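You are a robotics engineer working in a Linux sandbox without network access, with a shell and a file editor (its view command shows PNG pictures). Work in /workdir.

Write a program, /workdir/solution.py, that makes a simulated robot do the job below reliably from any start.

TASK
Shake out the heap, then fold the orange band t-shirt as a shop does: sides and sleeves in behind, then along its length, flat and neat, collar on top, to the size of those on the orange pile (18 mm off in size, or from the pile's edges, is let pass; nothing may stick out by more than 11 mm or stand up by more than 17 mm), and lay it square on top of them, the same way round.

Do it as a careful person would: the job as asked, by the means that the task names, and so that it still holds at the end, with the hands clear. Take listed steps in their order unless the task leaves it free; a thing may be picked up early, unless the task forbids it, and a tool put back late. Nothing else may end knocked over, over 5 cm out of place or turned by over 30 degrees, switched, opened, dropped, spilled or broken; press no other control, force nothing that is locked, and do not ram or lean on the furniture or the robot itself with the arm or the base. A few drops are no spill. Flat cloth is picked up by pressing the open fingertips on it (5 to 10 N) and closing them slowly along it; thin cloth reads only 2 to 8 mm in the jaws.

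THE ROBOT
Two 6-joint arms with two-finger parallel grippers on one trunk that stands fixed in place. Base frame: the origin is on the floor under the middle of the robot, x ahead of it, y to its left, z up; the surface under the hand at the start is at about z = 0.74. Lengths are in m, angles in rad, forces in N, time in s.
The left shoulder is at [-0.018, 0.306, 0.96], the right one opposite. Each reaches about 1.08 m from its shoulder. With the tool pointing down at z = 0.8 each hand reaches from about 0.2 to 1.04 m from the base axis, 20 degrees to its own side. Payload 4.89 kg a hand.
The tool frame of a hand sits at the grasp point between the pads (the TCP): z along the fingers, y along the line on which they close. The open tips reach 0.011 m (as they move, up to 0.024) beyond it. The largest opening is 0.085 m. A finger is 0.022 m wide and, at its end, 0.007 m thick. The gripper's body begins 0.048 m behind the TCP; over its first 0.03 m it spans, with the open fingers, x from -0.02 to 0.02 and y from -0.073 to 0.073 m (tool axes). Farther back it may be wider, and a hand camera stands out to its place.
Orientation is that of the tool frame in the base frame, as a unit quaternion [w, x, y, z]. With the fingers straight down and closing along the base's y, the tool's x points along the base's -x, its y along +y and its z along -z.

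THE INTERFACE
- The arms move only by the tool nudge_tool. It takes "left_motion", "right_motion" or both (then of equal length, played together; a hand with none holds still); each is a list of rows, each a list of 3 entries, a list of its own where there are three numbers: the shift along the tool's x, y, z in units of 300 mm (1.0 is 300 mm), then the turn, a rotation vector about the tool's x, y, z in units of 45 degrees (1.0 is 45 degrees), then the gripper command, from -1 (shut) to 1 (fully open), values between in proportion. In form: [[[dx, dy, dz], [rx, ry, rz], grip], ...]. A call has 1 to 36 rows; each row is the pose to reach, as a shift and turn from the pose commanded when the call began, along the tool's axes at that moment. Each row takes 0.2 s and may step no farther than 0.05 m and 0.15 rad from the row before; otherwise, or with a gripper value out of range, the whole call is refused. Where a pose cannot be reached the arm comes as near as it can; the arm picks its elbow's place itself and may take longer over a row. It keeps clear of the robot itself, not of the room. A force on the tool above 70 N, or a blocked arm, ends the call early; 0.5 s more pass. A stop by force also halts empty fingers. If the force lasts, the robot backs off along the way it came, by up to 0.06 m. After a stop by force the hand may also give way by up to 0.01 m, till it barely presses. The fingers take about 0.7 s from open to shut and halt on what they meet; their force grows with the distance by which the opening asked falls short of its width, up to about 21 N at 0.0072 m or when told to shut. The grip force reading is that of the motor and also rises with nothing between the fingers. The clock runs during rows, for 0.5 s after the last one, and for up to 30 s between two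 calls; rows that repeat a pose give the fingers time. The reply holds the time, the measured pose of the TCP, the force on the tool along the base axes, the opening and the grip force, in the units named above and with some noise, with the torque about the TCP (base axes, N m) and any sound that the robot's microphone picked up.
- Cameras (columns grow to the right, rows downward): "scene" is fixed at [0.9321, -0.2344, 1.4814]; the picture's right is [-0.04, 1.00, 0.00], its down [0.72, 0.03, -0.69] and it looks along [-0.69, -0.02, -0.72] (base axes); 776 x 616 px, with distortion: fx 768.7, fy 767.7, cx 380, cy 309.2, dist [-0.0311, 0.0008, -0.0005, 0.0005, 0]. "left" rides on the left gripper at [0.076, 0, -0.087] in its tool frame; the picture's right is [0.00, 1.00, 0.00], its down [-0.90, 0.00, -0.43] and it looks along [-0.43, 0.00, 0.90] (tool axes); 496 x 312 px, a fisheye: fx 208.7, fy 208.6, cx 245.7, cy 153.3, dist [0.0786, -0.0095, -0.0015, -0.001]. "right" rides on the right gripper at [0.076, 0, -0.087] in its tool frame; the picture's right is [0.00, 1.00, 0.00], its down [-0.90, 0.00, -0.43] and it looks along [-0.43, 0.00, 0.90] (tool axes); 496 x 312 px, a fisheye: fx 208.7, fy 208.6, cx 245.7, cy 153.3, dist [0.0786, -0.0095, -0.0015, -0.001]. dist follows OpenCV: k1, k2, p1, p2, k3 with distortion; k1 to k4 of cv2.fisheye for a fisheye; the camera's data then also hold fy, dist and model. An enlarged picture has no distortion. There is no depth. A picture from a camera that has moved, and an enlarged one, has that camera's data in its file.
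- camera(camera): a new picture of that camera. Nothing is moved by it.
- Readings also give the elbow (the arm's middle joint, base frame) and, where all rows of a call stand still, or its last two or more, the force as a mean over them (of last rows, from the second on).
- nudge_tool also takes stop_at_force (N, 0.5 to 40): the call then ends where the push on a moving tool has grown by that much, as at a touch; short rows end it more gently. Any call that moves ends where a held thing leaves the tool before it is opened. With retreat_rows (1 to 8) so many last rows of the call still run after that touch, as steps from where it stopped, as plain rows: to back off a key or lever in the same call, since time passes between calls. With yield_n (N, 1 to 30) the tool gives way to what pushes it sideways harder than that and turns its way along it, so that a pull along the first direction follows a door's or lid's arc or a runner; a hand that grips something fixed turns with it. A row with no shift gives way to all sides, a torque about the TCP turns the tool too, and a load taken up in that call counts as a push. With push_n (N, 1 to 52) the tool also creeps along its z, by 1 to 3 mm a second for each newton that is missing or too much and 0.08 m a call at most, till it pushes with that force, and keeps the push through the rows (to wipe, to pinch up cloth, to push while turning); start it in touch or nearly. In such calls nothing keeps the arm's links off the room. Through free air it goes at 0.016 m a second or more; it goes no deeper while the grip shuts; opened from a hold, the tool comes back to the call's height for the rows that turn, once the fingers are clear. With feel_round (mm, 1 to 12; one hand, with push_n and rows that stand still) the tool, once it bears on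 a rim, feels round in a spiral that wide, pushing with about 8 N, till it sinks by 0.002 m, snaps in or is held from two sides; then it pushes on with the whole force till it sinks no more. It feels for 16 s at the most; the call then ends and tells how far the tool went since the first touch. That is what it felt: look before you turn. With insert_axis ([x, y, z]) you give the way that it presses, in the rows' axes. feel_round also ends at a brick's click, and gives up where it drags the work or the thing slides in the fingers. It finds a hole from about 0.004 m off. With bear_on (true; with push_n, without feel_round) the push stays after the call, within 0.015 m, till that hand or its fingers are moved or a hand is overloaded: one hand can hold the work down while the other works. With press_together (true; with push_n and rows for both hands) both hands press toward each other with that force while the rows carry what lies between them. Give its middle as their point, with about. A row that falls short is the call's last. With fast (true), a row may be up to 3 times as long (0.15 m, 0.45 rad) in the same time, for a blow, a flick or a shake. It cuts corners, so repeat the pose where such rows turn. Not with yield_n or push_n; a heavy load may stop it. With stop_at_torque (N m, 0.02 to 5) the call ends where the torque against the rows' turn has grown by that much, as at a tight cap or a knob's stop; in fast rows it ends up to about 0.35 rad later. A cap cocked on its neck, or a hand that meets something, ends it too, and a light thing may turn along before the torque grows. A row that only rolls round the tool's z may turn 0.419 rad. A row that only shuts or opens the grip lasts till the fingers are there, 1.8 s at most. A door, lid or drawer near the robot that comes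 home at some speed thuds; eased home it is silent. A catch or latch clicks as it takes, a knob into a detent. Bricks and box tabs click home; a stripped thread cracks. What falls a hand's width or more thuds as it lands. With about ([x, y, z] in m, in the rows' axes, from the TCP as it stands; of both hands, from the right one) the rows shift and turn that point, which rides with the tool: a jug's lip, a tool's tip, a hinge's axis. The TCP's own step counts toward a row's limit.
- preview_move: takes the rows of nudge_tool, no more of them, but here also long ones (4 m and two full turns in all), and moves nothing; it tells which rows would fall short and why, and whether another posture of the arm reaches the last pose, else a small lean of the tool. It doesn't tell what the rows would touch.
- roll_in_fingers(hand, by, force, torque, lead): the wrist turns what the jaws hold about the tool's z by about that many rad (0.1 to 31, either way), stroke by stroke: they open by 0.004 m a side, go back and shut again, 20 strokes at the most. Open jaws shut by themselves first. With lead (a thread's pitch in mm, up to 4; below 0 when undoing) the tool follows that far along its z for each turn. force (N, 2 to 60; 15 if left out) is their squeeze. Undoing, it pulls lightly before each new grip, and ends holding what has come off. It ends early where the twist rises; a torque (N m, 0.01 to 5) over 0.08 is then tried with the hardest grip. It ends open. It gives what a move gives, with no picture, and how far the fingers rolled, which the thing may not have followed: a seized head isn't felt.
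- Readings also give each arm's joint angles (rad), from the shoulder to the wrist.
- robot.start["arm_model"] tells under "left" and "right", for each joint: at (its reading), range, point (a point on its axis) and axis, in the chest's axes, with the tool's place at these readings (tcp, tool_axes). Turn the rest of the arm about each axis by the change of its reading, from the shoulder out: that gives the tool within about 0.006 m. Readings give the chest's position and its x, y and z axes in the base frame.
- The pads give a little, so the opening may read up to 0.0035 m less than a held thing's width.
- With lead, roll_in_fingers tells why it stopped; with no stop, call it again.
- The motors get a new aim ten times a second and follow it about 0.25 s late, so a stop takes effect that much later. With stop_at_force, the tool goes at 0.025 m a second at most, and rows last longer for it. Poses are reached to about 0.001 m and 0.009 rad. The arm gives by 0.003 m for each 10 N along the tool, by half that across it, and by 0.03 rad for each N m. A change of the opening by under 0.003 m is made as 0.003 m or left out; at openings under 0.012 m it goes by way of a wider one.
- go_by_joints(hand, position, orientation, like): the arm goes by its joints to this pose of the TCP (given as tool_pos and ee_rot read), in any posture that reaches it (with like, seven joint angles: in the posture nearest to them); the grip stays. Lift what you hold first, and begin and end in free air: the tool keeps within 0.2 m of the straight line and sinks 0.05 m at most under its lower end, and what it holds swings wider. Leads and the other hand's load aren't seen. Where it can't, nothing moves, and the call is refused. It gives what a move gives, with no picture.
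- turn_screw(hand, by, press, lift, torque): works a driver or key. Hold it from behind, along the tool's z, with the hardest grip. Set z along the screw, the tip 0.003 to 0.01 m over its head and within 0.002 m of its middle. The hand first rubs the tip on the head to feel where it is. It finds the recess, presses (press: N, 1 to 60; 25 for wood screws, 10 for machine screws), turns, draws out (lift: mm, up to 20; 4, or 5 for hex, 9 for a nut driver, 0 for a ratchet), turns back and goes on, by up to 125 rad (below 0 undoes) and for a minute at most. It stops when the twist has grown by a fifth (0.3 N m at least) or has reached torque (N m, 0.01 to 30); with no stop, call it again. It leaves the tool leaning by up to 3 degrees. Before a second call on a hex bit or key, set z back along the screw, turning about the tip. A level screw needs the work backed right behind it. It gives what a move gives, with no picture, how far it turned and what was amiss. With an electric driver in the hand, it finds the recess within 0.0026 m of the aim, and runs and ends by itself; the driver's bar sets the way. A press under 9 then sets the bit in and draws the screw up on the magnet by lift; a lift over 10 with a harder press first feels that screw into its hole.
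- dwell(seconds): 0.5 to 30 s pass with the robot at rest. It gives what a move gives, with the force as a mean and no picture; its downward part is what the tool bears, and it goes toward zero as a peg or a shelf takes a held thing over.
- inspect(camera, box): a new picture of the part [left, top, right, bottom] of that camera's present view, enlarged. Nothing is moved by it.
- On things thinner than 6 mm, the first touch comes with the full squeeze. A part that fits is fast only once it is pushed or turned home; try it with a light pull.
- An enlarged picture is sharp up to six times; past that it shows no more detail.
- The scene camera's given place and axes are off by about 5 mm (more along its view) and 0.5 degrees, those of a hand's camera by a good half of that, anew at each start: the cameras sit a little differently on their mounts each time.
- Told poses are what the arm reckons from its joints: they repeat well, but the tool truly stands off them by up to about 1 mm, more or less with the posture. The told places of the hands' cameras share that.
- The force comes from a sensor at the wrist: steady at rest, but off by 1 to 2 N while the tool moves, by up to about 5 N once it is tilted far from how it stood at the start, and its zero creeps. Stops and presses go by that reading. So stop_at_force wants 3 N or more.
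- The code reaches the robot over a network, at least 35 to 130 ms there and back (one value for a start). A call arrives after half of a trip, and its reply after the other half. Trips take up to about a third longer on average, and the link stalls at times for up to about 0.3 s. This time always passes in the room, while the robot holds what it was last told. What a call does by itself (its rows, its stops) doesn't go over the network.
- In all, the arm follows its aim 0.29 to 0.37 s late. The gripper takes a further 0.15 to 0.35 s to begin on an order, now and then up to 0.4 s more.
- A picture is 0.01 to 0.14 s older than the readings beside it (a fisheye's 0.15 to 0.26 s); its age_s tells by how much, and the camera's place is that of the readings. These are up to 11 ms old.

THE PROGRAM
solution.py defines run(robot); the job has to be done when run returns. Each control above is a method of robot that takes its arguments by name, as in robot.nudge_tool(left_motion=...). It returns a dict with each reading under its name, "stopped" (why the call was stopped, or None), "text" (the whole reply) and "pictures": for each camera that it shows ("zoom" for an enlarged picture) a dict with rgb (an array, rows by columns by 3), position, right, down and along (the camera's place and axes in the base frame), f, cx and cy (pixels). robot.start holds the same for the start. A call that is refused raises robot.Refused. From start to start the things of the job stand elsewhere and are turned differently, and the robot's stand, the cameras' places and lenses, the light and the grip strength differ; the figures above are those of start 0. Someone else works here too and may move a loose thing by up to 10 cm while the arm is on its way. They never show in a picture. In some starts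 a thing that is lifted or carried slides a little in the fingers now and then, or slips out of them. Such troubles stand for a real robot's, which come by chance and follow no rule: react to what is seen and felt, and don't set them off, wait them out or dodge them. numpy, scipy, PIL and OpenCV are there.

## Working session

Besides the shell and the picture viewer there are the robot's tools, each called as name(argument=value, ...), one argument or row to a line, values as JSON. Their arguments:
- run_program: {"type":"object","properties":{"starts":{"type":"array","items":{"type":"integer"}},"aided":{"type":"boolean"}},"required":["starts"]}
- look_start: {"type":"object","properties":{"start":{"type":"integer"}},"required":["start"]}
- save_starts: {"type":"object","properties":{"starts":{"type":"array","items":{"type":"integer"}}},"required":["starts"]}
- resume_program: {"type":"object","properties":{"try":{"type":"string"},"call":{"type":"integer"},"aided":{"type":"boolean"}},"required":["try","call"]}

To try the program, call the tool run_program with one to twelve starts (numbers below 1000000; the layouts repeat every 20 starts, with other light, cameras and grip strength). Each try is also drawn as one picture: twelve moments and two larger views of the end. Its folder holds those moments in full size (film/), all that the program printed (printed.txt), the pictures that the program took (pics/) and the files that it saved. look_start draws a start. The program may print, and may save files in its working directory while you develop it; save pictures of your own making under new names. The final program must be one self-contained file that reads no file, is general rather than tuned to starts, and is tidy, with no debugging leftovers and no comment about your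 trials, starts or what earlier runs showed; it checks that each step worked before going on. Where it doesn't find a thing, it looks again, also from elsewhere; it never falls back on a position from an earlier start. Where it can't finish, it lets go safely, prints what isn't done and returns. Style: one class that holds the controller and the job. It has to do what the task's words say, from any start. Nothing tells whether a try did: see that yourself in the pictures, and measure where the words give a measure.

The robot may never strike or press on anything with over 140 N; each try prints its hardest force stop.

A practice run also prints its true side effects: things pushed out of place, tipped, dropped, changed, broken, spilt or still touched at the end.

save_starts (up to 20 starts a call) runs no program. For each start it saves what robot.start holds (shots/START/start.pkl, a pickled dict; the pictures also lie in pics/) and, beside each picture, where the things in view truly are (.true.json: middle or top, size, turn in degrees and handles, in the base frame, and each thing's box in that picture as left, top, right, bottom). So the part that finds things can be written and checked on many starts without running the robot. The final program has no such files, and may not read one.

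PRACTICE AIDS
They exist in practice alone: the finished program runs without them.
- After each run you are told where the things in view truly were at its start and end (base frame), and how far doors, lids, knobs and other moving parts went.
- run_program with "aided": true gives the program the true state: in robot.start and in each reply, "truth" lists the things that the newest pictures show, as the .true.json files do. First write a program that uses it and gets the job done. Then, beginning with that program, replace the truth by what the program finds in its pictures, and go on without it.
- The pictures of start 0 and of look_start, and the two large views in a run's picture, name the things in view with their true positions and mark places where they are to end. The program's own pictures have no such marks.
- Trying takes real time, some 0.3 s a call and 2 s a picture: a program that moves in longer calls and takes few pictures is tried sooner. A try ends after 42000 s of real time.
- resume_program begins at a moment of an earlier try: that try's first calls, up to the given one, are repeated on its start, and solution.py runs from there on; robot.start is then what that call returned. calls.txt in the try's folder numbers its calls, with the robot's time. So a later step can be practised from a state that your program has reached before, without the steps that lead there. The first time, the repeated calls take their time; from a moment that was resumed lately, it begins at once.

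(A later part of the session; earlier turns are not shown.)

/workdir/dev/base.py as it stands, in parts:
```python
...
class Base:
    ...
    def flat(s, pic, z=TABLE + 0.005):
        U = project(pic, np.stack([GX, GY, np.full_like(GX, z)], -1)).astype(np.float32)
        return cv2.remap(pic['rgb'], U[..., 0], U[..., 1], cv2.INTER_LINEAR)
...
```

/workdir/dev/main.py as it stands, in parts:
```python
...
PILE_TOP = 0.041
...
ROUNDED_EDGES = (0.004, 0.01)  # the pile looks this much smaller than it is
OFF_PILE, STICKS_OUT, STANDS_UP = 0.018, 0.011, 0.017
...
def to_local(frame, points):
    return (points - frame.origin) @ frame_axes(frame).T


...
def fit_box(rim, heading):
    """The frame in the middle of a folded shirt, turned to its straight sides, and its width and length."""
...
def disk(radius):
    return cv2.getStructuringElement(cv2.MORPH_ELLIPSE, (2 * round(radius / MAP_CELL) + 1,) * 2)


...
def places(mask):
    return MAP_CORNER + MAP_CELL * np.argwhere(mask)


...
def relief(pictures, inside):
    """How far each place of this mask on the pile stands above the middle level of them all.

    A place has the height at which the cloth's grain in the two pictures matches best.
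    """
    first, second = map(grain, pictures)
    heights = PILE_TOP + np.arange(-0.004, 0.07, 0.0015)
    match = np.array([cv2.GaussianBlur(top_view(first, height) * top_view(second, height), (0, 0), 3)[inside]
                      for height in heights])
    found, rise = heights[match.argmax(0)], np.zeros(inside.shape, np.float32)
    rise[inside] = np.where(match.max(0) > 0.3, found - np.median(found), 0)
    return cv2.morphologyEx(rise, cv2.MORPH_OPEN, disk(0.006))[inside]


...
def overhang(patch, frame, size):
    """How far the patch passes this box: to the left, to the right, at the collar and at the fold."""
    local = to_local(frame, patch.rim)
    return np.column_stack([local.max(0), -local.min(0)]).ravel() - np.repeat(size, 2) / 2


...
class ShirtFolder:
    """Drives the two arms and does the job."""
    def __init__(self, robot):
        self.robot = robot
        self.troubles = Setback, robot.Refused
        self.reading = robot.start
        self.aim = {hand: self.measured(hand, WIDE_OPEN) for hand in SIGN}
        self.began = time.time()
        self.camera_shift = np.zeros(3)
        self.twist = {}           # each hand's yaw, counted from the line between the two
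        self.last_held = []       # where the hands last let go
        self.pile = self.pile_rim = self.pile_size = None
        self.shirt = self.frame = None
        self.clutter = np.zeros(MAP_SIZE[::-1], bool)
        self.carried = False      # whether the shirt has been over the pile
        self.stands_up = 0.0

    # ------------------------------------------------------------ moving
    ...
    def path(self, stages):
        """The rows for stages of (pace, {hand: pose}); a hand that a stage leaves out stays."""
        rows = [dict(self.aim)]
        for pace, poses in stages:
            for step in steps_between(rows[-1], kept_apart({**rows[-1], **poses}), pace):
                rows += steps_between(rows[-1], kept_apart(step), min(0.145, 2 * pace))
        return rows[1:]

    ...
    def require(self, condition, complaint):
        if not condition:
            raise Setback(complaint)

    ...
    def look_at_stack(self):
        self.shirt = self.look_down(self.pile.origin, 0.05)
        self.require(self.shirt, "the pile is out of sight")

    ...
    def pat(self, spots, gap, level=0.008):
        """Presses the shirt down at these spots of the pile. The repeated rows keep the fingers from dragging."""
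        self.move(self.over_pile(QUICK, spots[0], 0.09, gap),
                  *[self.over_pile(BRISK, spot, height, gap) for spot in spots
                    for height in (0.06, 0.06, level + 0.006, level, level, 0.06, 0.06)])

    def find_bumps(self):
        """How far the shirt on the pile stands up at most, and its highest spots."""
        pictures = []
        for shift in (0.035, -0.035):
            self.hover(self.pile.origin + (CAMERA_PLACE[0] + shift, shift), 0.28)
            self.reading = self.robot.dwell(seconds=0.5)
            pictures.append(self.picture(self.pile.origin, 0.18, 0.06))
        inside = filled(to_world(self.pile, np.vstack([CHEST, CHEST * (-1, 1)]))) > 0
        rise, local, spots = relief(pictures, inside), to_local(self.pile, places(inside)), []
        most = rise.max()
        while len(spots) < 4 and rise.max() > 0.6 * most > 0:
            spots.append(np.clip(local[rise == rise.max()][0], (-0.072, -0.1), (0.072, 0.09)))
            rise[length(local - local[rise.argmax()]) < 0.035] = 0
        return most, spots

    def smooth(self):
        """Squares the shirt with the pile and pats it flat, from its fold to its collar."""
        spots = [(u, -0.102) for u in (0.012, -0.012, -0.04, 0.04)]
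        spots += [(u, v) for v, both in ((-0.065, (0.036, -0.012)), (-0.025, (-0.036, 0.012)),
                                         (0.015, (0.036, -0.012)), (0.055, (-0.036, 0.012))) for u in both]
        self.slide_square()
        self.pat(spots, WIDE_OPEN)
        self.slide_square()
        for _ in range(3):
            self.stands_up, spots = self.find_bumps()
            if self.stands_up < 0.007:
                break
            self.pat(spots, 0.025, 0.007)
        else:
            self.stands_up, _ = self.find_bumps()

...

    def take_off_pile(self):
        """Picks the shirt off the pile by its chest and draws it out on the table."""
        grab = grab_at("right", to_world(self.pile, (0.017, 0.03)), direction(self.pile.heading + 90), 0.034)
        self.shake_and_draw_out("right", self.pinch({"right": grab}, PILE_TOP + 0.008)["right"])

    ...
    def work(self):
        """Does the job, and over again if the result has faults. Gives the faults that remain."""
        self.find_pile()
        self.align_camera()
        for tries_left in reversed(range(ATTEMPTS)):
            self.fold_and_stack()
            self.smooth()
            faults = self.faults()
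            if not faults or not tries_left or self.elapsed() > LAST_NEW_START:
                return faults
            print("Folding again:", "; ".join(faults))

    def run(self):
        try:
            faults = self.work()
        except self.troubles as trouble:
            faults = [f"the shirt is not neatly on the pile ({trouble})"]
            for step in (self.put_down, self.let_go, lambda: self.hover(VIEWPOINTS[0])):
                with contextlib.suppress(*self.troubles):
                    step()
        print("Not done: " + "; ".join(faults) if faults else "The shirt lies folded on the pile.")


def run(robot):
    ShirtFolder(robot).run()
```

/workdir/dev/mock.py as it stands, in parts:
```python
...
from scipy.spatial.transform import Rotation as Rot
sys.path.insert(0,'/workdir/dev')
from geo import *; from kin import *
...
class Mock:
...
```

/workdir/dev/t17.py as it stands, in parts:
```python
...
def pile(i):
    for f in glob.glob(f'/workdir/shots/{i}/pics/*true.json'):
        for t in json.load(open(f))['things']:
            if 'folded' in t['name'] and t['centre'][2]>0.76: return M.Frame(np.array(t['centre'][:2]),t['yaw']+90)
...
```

```bash
cd /workdir; python3 - <<'EOF'
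s=open('/workdir/dev/main.py').read()
def rep(a,b):
    global s
    assert s.count(a)==1,(s.count(a),a); s=s.replace(a,b)
rep('''    """How far each place of this mask on the pile stands above the middle level of them all.
''','''    """The middle height of the places in this mask on the pile, and how far each stands above it.
''')
rep('''    return cv2.morphologyEx(rise, cv2.MORPH_OPEN, disk(0.006))[inside]
''','''    return np.median(found), cv2.morphologyEx(rise, cv2.MORPH_OPEN, disk(0.006))[inside]
''')
rep('''        rise, local, spots = relief(pictures, inside), to_local(self.pile, places(inside)), []
        most = rise.max()
''','''        level, rise = relief(pictures, inside)
        self.require(level > PILE_TOP + 0.007, "the pile has not grown")
        most, local, spots = rise.max(), to_local(self.pile, places(inside)), []
''')
rep('''        """Squares the shirt with the pile and pats it flat, from its fold to its collar."""
''','''        """Squares the shirt with the pile and pats it flat. Gives how far it still stands up."""
''')
i=s.index("        for _ in range(3):\n            self.stands_up"); j=s.index("    def take_off_pile(self):")
s=s[:i]+'''        for rounds_left in reversed(range(4)):
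            stands_up, spots = self.find_bumps()
            if stands_up < 0.007 or not rounds_left:
                return stands_up
            self.pat(spots, 0.025, 0.007)

    def faults(self, stands_up):
        """Measures the shirt on the pile. Gives what is wrong with it, in words."""
        self.look_at_stack()
        self.require(len(self.shirt.printed) > 200, "the print is not on top")
        passes = overhang(self.shirt, self.pile, self.pile_size + ROUNDED_EDGES).max()
        sticks_out = overhang(self.shirt, *fit_box(self.shirt.rim, self.pile.heading)).max()
        findings = {f"it passes the pile's edge by {1000 * passes:.0f} mm": passes > OFF_PILE,
                    f"it sticks out by {1000 * sticks_out:.0f} mm": sticks_out > STICKS_OUT,
                    f"it stands up by {1000 * stands_up:.0f} mm": stands_up > STANDS_UP}
        print("The shirt is on the pile:", ", ".join(findings))
        return [words for words, too_much in findings.items() if too_much]

'''+s[j:]
rep('''        self.stands_up = 0.0
''','')
rep('''            self.smooth()
            faults = self.faults()
''','''            try:
                faults = self.faults(self.smooth())
            except self.troubles as trouble:
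                faults = [str(trouble)]
''')
rep('''            faults = [f"the shirt is not neatly on the pile ({trouble})"]
''','''            faults = [str(trouble)]
''')
rep('''        print("Not done: " + "; ".join(faults) if faults else "The shirt lies folded on the pile.")
''','''        print("Not done, the shirt is not neatly on the pile: " + "; ".join(faults) if faults else "Done.")
''')
open('/workdir/dev/main.py','w').write(s)
EOF
cat > dev/t30.py <<'EOF'
# plain mock run of main.py (relief faked), optional redo
import sys,numpy as np; sys.path.insert(0,'/workdir/dev')
import mock, main as M
def one(i):
    M.relief=lambda pics,inside:(0.064,np.linspace(0,0.02 if i>=20 else 0.008,inside.sum()).astype('f4'))
    r=mock.Mock(i%20,M.PULL); texts=[]; rep=r.rep
    def rp(text=''):
        if text and 'preview' not in sys._getframe(1).f_code.co_name: texts.append(text[:90])
        return rep(text)
    r.rep=rp; f=M.ShirtFolder(r); take=f.take_off_pile
    def off(): take(); r.shape=1; print('taken off')
    f.take_off_pile=off; f.run(); print(i,round(r.t),texts,flush=True)
import multiprocessing as mp
with mp.Pool(2) as p: p.map(one,list(map(int,sys.argv[1:])),1)
EOF
python3 dev/t30.py $(seq 0 19) 20 26 2>&1 | cut -c1-250 | grep -v "^Done\|by 8 mm"
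```

```text
0 168 []
1 186 []
2 181 []
3 186 []
4 167 []
5 186 []
6 182 []
7 186 []
8 167 []
9 186 []
10 182 []
11 186 []
12 167 []
13 185 []
14 182 []
15 186 []
16 166 []
17 186 []
18 181 []
19 186 []
The shirt is on the pile: it passes the pile's edge by -6 mm, it sticks out by 0 mm, it stands up by 20 mm
Folding again: it stands up by 20 mm
taken off
The shirt is on the pile: it passes the pile's edge by -6 mm, it sticks out by 0 mm, it stands up by 20 mm
Not done, the shirt is not neatly on the pile: it stands up by 20 mm
20 332 []
The shirt is on the pile: it passes the pile's edge by -5 mm, it sticks out by 1 mm, it stands up by 20 mm
Folding again: it stands up by 20 mm
taken off
The shirt is on the pile: it passes the pile's edge by -5 mm, it sticks out by 1 mm, it stands up by 20 mm
Not done, the shirt is not neatly on the pile: it stands up by 20 mm
26 360 []
```

```bash
cd /workdir; sed -n 20,30p runs/017_start400/calls.txt | cut -c1-220; cp dev/main.py solution.py; cp dev/main.py dev/main_018.py; python3 -m pyflakes solution.py 2>&1 | head; awk 'length>120' solution.py | wc -l
```

```text
20 29.4 s inspect
21 29.6 s preview_move
22 32.1 s nudge_tool
23 34.2 s nudge_tool
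24 37.3 s nudge_tool
25 40.5 s nudge_tool
26 44.7 s nudge_tool
27 47.2 s nudge_tool
28 49.5 s nudge_tool
29 49.5 s inspect
30 49.7 s inspect
python3.13: No module named pyflakes
5
```

run_program(
  starts=[420,423,424,426,428,429,430,431,434,435,437,438],
)

```text
start 420: the program ran to its end; ended at 956 s after 453 calls; force stops 0; side effects: none; picture: runs/018_start420/film.png
truly, at the start (base frame, m): orange band t-shirt middle [0.519, -0.33, 0.775], its own corners (two of the hem, then the upper outer ends) [[0.438, -0.325, 0.742], [0.514, -0.307, 0.741], [0.536, -0.428, 0.741], [0.458, -0.257, 0.743]], the middle of its top edge [0.61, -0.382, 0.741], 17% lying open; folded orange t-shirt middle [0.42, -0.708, 0.771], turned -90.0 degrees; folded orange t-shirt middle [0.429, -0.705, 0.75], turned -93.0 degrees; red patch lead middle [0.45, 0.046, 0.743]; red patch plug middle [0.317, 0.031, 0.747], turned -100.0 degrees; red patch plug middle [0.317, 0.059, 0.747], turned -134.0 degrees; yellow patch plug middle [0.657, -0.781, 0.747], turned -101.0 degrees; yellow patch plug middle [0.657, -0.809, 0.747], turned -167.0 degrees; blue patch lead middle [0.451, -0.865, 0.743]
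truly, at the end (base frame, m): orange band t-shirt middle [0.412, -0.703, 0.793], its own corners (two of the hem, then the upper outer ends) [[0.544, -0.634, 0.785], [0.529, -0.761, 0.786], [0.441, -0.793, 0.79], [0.462, -0.644, 0.79]], the middle of its top edge [0.518, -0.729, 0.797], 26% lying open; red patch lead middle [0.45, 0.046, 0.743]; red patch plug middle [0.317, 0.059, 0.747], turned -137.0 degrees; red patch plug middle [0.317, 0.031, 0.747], turned -102.0 degrees; folded orange t-shirt middle [0.417, -0.712, 0.771], turned -92.0 degrees
The shirt is on the pile: it passes the pile's edge by 20 mm, it sticks out by 3 mm, it stands up by 6 mm
Folding again: it passes the pile's edge by 20 mm
Setback: a pinch did not take the cloth
Setback: a pinch did not take the cloth
Setback: a pinch did not take the cloth
The shirt is on the pile: it passes the pile's edge by 16 mm, it sticks out by 12 mm, it stands up by 8 mm
Not done, the shirt is not neatly on the pile: it sticks out by 12 mm

start 423: the program ran to its end; ended at 225 s after 107 calls; force stops 0; side effects: none; picture: runs/018_start423/film.png
truly, at the start (base frame, m): orange band t-shirt middle [0.519, -0.33, 0.775], its own corners (two of the hem, then the upper outer ends) [[0.438, -0.325, 0.742], [0.514, -0.307, 0.741], [0.536, -0.428, 0.741], [0.458, -0.257, 0.743]], the middle of its top edge [0.61, -0.382, 0.741], 17% lying open; folded orange t-shirt middle [0.45, -0.651, 0.771], turned -73.0 degrees; folded orange t-shirt middle [0.46, -0.638, 0.75], turned -75.0 degrees; red patch plug middle [0.317, 0.031, 0.747], turned -100.0 degrees; red patch plug middle [0.317, 0.059, 0.747], turned -134.0 degrees; red patch lead middle [0.45, 0.046, 0.743]
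truly, at the end (base frame, m): orange band t-shirt middle [0.45, -0.642, 0.793], its own corners (two of the hem, then the upper outer ends) [[0.546, -0.587, 0.785], [0.55, -0.656, 0.799], [0.508, -0.61, 0.792], [0.493, -0.667, 0.791]], the middle of its top edge [0.561, -0.612, 0.788], 27% lying open; red patch lead middle [0.45, 0.046, 0.743]; red patch plug middle [0.317, 0.059, 0.747], turned -134.0 degrees; red patch plug middle [0.317, 0.031, 0.747], turned -100.0 degrees; folded orange t-shirt middle [0.45, -0.651, 0.771], turned -73.0 degrees
The shirt is on the pile: it passes the pile's edge by 13 mm, it sticks out by 6 mm, it stands up by 6 mm
Done.

start 424: the program ran to its end; ended at 283 s after 142 calls; force stops 0; side effects: none; picture: runs/018_start424/film.png
truly, at the start (base frame, m): orange band t-shirt middle [0.502, -0.35, 0.775], its own corners (two of the hem, then the upper outer ends) [[0.582, -0.354, 0.742], [0.506, -0.373, 0.741], [0.485, -0.252, 0.741], [0.562, -0.423, 0.743]], the middle of its top edge [0.41, -0.297, 0.741], 17% lying open; folded orange t-shirt middle [0.48, -0.649, 0.771], turned -79.0 degrees; folded orange t-shirt middle [0.491, -0.637, 0.75], turned -81.0 degrees; red patch lead middle [0.45, 0.046, 0.743]; red patch plug middle [0.317, 0.031, 0.747], turned -100.0 degrees; red patch plug middle [0.317, 0.059, 0.747], turned -134.0 degrees; blue patch plug middle [0.317, -0.851, 0.747], turned -116.0 degrees
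truly, at the end (base frame, m): orange band t-shirt middle [0.47, -0.652, 0.794], its own corners (two of the hem, then the upper outer ends) [[0.598, -0.593, 0.784], [0.591, -0.654, 0.788], [0.528, -0.683, 0.799], [0.456, -0.652, 0.797]], the middle of its top edge [0.579, -0.635, 0.799], 25% lying open; red patch lead middle [0.45, 0.046, 0.743]; red patch plug middle [0.317, 0.059, 0.747], turned -134.0 degrees; red patch plug middle [0.317, 0.031, 0.747], turned -100.0 degrees; folded orange t-shirt middle [0.479, -0.648, 0.771], turned -79.0 degrees
The shirt is on the pile: it passes the pile's edge by 6 mm, it sticks out by 2 mm, it stands up by 8 mm
Done.

start 426: the program ran to its end; ended at 512 s after 250 calls; force stops 0; side effects: none; picture: runs/018_start426/film.png
truly, at the start (base frame, m): orange band t-shirt middle [0.502, -0.35, 0.775], its own corners (two of the hem, then the upper outer ends) [[0.582, -0.354, 0.742], [0.506, -0.373, 0.741], [0.485, -0.252, 0.741], [0.562, -0.423, 0.743]], the middle of its top edge [0.41, -0.297, 0.741], 17% lying open; folded orange t-shirt middle [0.476, -0.624, 0.771], turned -110.0 degrees; red patch lead middle [0.45, 0.046, 0.743]; folded orange t-shirt middle [0.486, -0.622, 0.75], turned -112.0 degrees; red patch plug middle [0.317, 0.031, 0.747], turned -100.0 degrees; red patch plug middle [0.317, 0.059, 0.747], turned -134.0 degrees; yellow patch plug middle [0.657, -0.781, 0.747], turned -101.0 degrees; yellow patch plug middle [0.657, -0.809, 0.747], turned -167.0 degrees
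truly, at the end (base frame, m): orange band t-shirt middle [0.463, -0.61, 0.795], its own corners (two of the hem, then the upper outer ends) [[0.618, -0.572, 0.78], [0.554, -0.659, 0.788], [0.455, -0.667, 0.793], [0.526, -0.619, 0.789]], the middle of its top edge [0.566, -0.662, 0.785], 25% lying open; red patch lead middle [0.45, 0.046, 0.743]; red patch plug middle [0.317, 0.059, 0.747], turned -134.0 degrees; red patch plug middle [0.317, 0.031, 0.747], turned -100.0 degrees; folded orange t-shirt middle [0.48, -0.612, 0.771], turned -104.0 degrees
The shirt is on the pile: it passes the pile's edge by 31 mm, it sticks out by 8 mm, it stands up by 10 mm
Folding again: it passes the pile's edge by 31 mm
The shirt is on the pile: it passes the pile's edge by 20 mm, it sticks out by 13 mm, it stands up by 9 mm
Not done, the shirt is not neatly on the pile: it passes the pile's edge by 20 mm; it sticks out by 13 mm

start 428: the program ran to its end; ended at 240 s after 122 calls; force stops 0; side effects: none; picture: runs/018_start428/film.png
truly, at the start (base frame, m): orange band t-shirt middle [0.502, -0.35, 0.775], its own corners (two of the hem, then the upper outer ends) [[0.582, -0.354, 0.742], [0.506, -0.373, 0.741], [0.485, -0.252, 0.741], [0.562, -0.423, 0.743]], the middle of its top edge [0.41, -0.297, 0.741], 17% lying open; folded orange t-shirt middle [0.446, -0.633, 0.771], turned -106.0 degrees; folded orange t-shirt middle [0.456, -0.634, 0.75], turned -108.0 degrees; red patch lead middle [0.45, 0.046, 0.743]; red patch plug middle [0.317, 0.031, 0.747], turned -100.0 degrees; red patch plug middle [0.317, 0.059, 0.747], turned -134.0 degrees
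truly, at the end (base frame, m): orange band t-shirt middle [0.442, -0.624, 0.793], its own corners (two of the hem, then the upper outer ends) [[0.578, -0.59, 0.782], [0.532, -0.687, 0.787], [0.49, -0.597, 0.794], [0.486, -0.66, 0.79]], the middle of its top edge [0.547, -0.666, 0.785], 26% lying open; red patch lead middle [0.45, 0.046, 0.743]; red patch plug middle [0.317, 0.059, 0.747], turned -137.0 degrees; red patch plug middle [0.317, 0.031, 0.747], turned -102.0 degrees; folded orange t-shirt middle [0.444, -0.632, 0.771], turned -106.0 degrees
The shirt is on the pile: it passes the pile's edge by 17 mm, it sticks out by 3 mm, it stands up by 8 mm
Done.

start 429: the program ran to its end; ended at 578 s after 279 calls; force stops 0; side effects: none; picture: runs/018_start429/film.png
truly, at the start (base frame, m): orange band t-shirt middle [0.502, -0.35, 0.775], its own corners (two of the hem, then the upper outer ends) [[0.582, -0.354, 0.742], [0.506, -0.373, 0.741], [0.485, -0.252, 0.741], [0.562, -0.423, 0.743]], the middle of its top edge [0.41, -0.297, 0.741], 17% lying open; folded orange t-shirt middle [0.429, -0.683, 0.771], turned -96.0 degrees; folded orange t-shirt middle [0.438, -0.685, 0.75], turned -98.0 degrees; red patch lead middle [0.45, 0.046, 0.743]; red patch plug middle [0.317, 0.031, 0.747], turned -100.0 degrees; red patch plug middle [0.317, 0.059, 0.747], turned -134.0 degrees; yellow patch plug middle [0.657, -0.781, 0.747], turned -101.0 degrees
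truly, at the end (base frame, m): orange band t-shirt middle [0.422, -0.673, 0.794], its own corners (two of the hem, then the upper outer ends) [[0.537, -0.639, 0.783], [0.524, -0.698, 0.783], [0.441, -0.644, 0.799], [0.467, -0.706, 0.79]], the middle of its top edge [0.54, -0.685, 0.789], 24% lying open; red patch lead middle [0.45, 0.046, 0.743]; red patch plug middle [0.317, 0.059, 0.747], turned -134.0 degrees; red patch plug middle [0.317, 0.031, 0.747], turned -100.0 degrees; folded orange t-shirt middle [0.426, -0.682, 0.771], turned -97.0 degrees
The shirt is on the pile: it passes the pile's edge by 12 mm, it sticks out by 12 mm, it stands up by 8 mm
Folding again: it sticks out by 12 mm
The shirt is on the pile: it passes the pile's edge by 12 mm, it sticks out by 5 mm, it stands up by 6 mm
Done.

start 430: the program ran to its end; ended at 242 s after 122 calls; force stops 0; side effects: none; picture: runs/018_start430/film.png
truly, at the start (base frame, m): orange band t-shirt middle [0.502, -0.35, 0.775], its own corners (two of the hem, then the upper outer ends) [[0.582, -0.354, 0.742], [0.506, -0.373, 0.741], [0.485, -0.252, 0.741], [0.562, -0.423, 0.743]], the middle of its top edge [0.41, -0.297, 0.741], 17% lying open; red patch lead middle [0.45, 0.046, 0.743]; folded orange t-shirt middle [0.463, -0.645, 0.771], turned -95.0 degrees; folded orange t-shirt middle [0.473, -0.646, 0.75], turned -98.0 degrees; red patch plug middle [0.317, 0.031, 0.747], turned -100.0 degrees; red patch plug middle [0.317, 0.059, 0.747], turned -134.0 degrees
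truly, at the end (base frame, m): orange band t-shirt middle [0.458, -0.639, 0.793], its own corners (two of the hem, then the upper outer ends) [[0.571, -0.605, 0.786], [0.569, -0.694, 0.786], [0.492, -0.592, 0.795], [0.483, -0.668, 0.79]], the middle of its top edge [0.58, -0.659, 0.787], 26% lying open; red patch lead middle [0.45, 0.046, 0.743]; red patch plug middle [0.317, 0.059, 0.747], turned -134.0 degrees; red patch plug middle [0.317, 0.031, 0.747], turned -100.0 degrees; folded orange t-shirt middle [0.461, -0.644, 0.771], turned -95.0 degrees
The shirt is on the pile: it passes the pile's edge by 10 mm, it sticks out by 5 mm, it stands up by 8 mm
Done.

start 431: the program ran to its end; ended at 240 s after 122 calls; force stops 0; side effects: none; picture: runs/018_start431/film.png
truly, at the start (base frame, m): orange band t-shirt middle [0.519, -0.33, 0.775], its own corners (two of the hem, then the upper outer ends) [[0.438, -0.325, 0.742], [0.514, -0.307, 0.741], [0.536, -0.428, 0.741], [0.458, -0.257, 0.743]], the middle of its top edge [0.61, -0.382, 0.741], 17% lying open; red patch lead middle [0.45, 0.046, 0.743]; folded orange t-shirt middle [0.449, -0.678, 0.771], turned -90.0 degrees; folded orange t-shirt middle [0.458, -0.675, 0.75], turned -93.0 degrees; red patch plug middle [0.317, 0.031, 0.747], turned -100.0 degrees; red patch plug middle [0.317, 0.059, 0.747], turned -134.0 degrees
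truly, at the end (base frame, m): orange band t-shirt middle [0.44, -0.674, 0.793], its own corners (two of the hem, then the upper outer ends) [[0.582, -0.624, 0.771], [0.559, -0.724, 0.783], [0.467, -0.622, 0.795], [0.472, -0.714, 0.793]], the middle of its top edge [0.547, -0.682, 0.8], 25% lying open; red patch lead middle [0.45, 0.046, 0.743]; red patch plug middle [0.317, 0.059, 0.747], turned -134.0 degrees; red patch plug middle [0.317, 0.031, 0.747], turned -100.0 degrees; folded orange t-shirt middle [0.447, -0.674, 0.771], turned -90.0 degrees
The shirt is on the pile: it passes the pile's edge by 8 mm, it sticks out by 9 mm, it stands up by 10 mm
Done.

start 434: the program ran to its end; ended at 792 s after 389 calls; force stops 0; side effects: none; picture: runs/018_start434/film.png
truly, at the start (base frame, m): orange band t-shirt middle [0.519, -0.33, 0.775], its own corners (two of the hem, then the upper outer ends) [[0.438, -0.325, 0.742], [0.514, -0.307, 0.741], [0.536, -0.428, 0.741], [0.458, -0.257, 0.743]], the middle of its top edge [0.61, -0.382, 0.741], 17% lying open; red patch lead middle [0.45, 0.046, 0.743]; red patch plug middle [0.317, 0.031, 0.747], turned -100.0 degrees; red patch plug middle [0.317, 0.059, 0.747], turned -134.0 degrees; folded orange t-shirt middle [0.459, -0.664, 0.771], turned -97.0 degrees; folded orange t-shirt middle [0.469, -0.667, 0.75], turned -99.0 degrees
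truly, at the end (base frame, m): orange band t-shirt middle [0.447, -0.657, 0.794], its own corners (two of the hem, then the upper outer ends) [[0.579, -0.612, 0.783], [0.547, -0.715, 0.784], [0.495, -0.655, 0.797], [0.504, -0.605, 0.796]], the middle of its top edge [0.554, -0.684, 0.788], 26% lying open; red patch lead middle [0.45, 0.046, 0.743]; red patch plug middle [0.317, 0.059, 0.747], turned -134.0 degrees; red patch plug middle [0.317, 0.031, 0.747], turned -100.0 degrees; folded orange t-shirt middle [0.455, -0.662, 0.771], turned -98.0 degrees
Setback: a side fold is not straight
The shirt is on the pile: it passes the pile's edge by 21 mm, it sticks out by 3 mm, it stands up by 6 mm
Folding again: it passes the pile's edge by 21 mm
The shirt is on the pile: it passes the pile's edge by 12 mm, it sticks out by 3 mm, it stands up by 6 mm
Done.

start 435: the program ran to its end; ended at 207 s after 106 calls; force stops 0; side effects: none; picture: runs/018_start435/film.png
truly, at the start (base frame, m): orange band t-shirt middle [0.518, -0.33, 0.775], its own corners (two of the hem, then the upper outer ends) [[0.438, -0.326, 0.742], [0.514, -0.307, 0.741], [0.536, -0.428, 0.741], [0.458, -0.257, 0.743]], the middle of its top edge [0.61, -0.383, 0.741], 17% lying open; red patch lead middle [0.45, 0.045, 0.743]; folded orange t-shirt middle [0.488, -0.634, 0.771], turned -75.0 degrees; folded orange t-shirt middle [0.498, -0.621, 0.75], turned -77.0 degrees; red patch plug middle [0.317, 0.031, 0.747], turned -100.0 degrees; red patch plug middle [0.317, 0.059, 0.747], turned -134.0 degrees; blue patch lead middle [0.45, -0.865, 0.743]; blue patch plug middle [0.317, -0.851, 0.747], turned -116.0 degrees; blue patch plug middle [0.317, -0.879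, 0.747], turned -100.0 degrees; yellow patch plug middle [0.657, -0.781, 0.747], turned -101.0 degrees; yellow patch plug middle [0.657, -0.809, 0.747], turned -167.0 degrees; green patch plug middle [0.657, -0.846, 0.747], turned -127.0 degrees; green patch plug middle [0.657, -0.874, 0.747], turned -100.0 degrees
truly, at the end (base frame, m): orange band t-shirt middle [0.481, -0.63, 0.794], its own corners (two of the hem, then the upper outer ends) [[0.606, -0.569, 0.773], [0.623, -0.643, 0.778], [0.503, -0.575, 0.799], [0.496, -0.682, 0.796]], the middle of its top edge [0.579, -0.595, 0.799], 25% lying open; red patch lead middle [0.45, 0.045, 0.743]; red patch plug middle [0.317, 0.059, 0.747], turned -137.0 degrees; red patch plug middle [0.317, 0.031, 0.747], turned -102.0 degrees; folded orange t-shirt middle [0.486, -0.632, 0.771], turned -75.0 degrees
The shirt is on the pile: it passes the pile's edge by 12 mm, it sticks out by 9 mm, it stands up by 3 mm
Done.

start 437: the program ran to its end; ended at 190 s after 91 calls; force stops 0; side effects: none; picture: runs/018_start437/film.png
truly, at the start (base frame, m): orange band t-shirt middle [0.502, -0.35, 0.775], its own corners (two of the hem, then the upper outer ends) [[0.582, -0.354, 0.742], [0.506, -0.373, 0.741], [0.485, -0.252, 0.741], [0.562, -0.423, 0.743]], the middle of its top edge [0.41, -0.297, 0.741], 17% lying open; folded orange t-shirt middle [0.439, -0.64, 0.771], turned -106.0 degrees; folded orange t-shirt middle [0.449, -0.64, 0.75], turned -109.0 degrees; red patch lead middle [0.45, 0.046, 0.743]; red patch plug middle [0.317, 0.031, 0.747], turned -100.0 degrees; red patch plug middle [0.317, 0.059, 0.747], turned -134.0 degrees; yellow patch plug middle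 [0.657, -0.781, 0.747], turned -101.0 degrees; blue patch lead middle [0.451, -0.865, 0.743]; blue patch plug middle [0.317, -0.851, 0.747], turned -116.0 degrees; yellow patch plug middle [0.657, -0.809, 0.747], turned -167.0 degrees; blue patch plug middle [0.317, -0.879, 0.747], turned -100.0 degrees
truly, at the end (base frame, m): orange band t-shirt middle [0.427, -0.633, 0.794], its own corners (two of the hem, then the upper outer ends) [[0.573, -0.64, 0.785], [0.526, -0.695, 0.788], [0.454, -0.591, 0.798], [0.45, -0.675, 0.791]], the middle of its top edge [0.531, -0.675, 0.799], 26% lying open; red patch lead middle [0.45, 0.046, 0.743]; red patch plug middle [0.317, 0.059, 0.747], turned -134.0 degrees; red patch plug middle [0.317, 0.031, 0.747], turned -100.0 degrees; folded orange t-shirt middle [0.439, -0.637, 0.771], turned -105.0 degrees
The shirt is on the pile: it passes the pile's edge by 9 mm, it sticks out by 4 mm, it stands up by 6 mm
Done.

start 438: the program ran to its end; ended at 248 s after 124 calls; force stops 0; side effects: none; picture: runs/018_start438/film.png
truly, at the start (base frame, m): orange band t-shirt middle [0.502, -0.35, 0.775], its own corners (two of the hem, then the upper outer ends) [[0.582, -0.354, 0.742], [0.506, -0.373, 0.741], [0.485, -0.252, 0.741], [0.562, -0.423, 0.743]], the middle of its top edge [0.41, -0.297, 0.741], 17% lying open; folded orange t-shirt middle [0.498, -0.625, 0.771], turned -71.0 degrees; folded orange t-shirt middle [0.507, -0.612, 0.75], turned -74.0 degrees; red patch plug middle [0.317, 0.031, 0.747], turned -100.0 degrees; red patch plug middle [0.317, 0.059, 0.747], turned -134.0 degrees; red patch lead middle [0.45, 0.046, 0.743]
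truly, at the end (base frame, m): orange band t-shirt middle [0.483, -0.628, 0.793], its own corners (two of the hem, then the upper outer ends) [[0.592, -0.563, 0.783], [0.613, -0.62, 0.79], [0.493, -0.578, 0.801], [0.521, -0.664, 0.791]], the middle of its top edge [0.583, -0.6, 0.799], 26% lying open; red patch lead middle [0.45, 0.046, 0.743]; red patch plug middle [0.317, 0.059, 0.747], turned -134.0 degrees; red patch plug middle [0.317, 0.031, 0.747], turned -100.0 degrees; folded orange t-shirt middle [0.498, -0.624, 0.771], turned -71.0 degrees
Setback: a pinch did not take the cloth
The shirt is on the pile: it passes the pile's edge by 8 mm, it sticks out by 3 mm, it stands up by 6 mm
Done.
```

```bash
cd /workdir; ls runs | tail -20; wc -l dev/main.py
```

```text
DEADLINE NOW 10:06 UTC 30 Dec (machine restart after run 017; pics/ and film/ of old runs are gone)
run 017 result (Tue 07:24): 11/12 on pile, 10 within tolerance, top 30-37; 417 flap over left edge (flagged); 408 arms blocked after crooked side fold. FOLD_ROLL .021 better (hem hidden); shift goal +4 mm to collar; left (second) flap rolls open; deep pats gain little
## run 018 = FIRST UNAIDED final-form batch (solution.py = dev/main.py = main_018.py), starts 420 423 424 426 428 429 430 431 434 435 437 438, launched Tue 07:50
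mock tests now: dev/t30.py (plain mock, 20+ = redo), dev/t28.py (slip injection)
017_start407
017_start408
017_start409
017_start411
017_start412
017_start413
017_start414
017_start417
018_start420
018_start423
018_start424
018_start426
018_start428
018_start429
018_start430
018_start431
018_start434
018_start435
018_start437
018_start438
1227 dev/main.py
```

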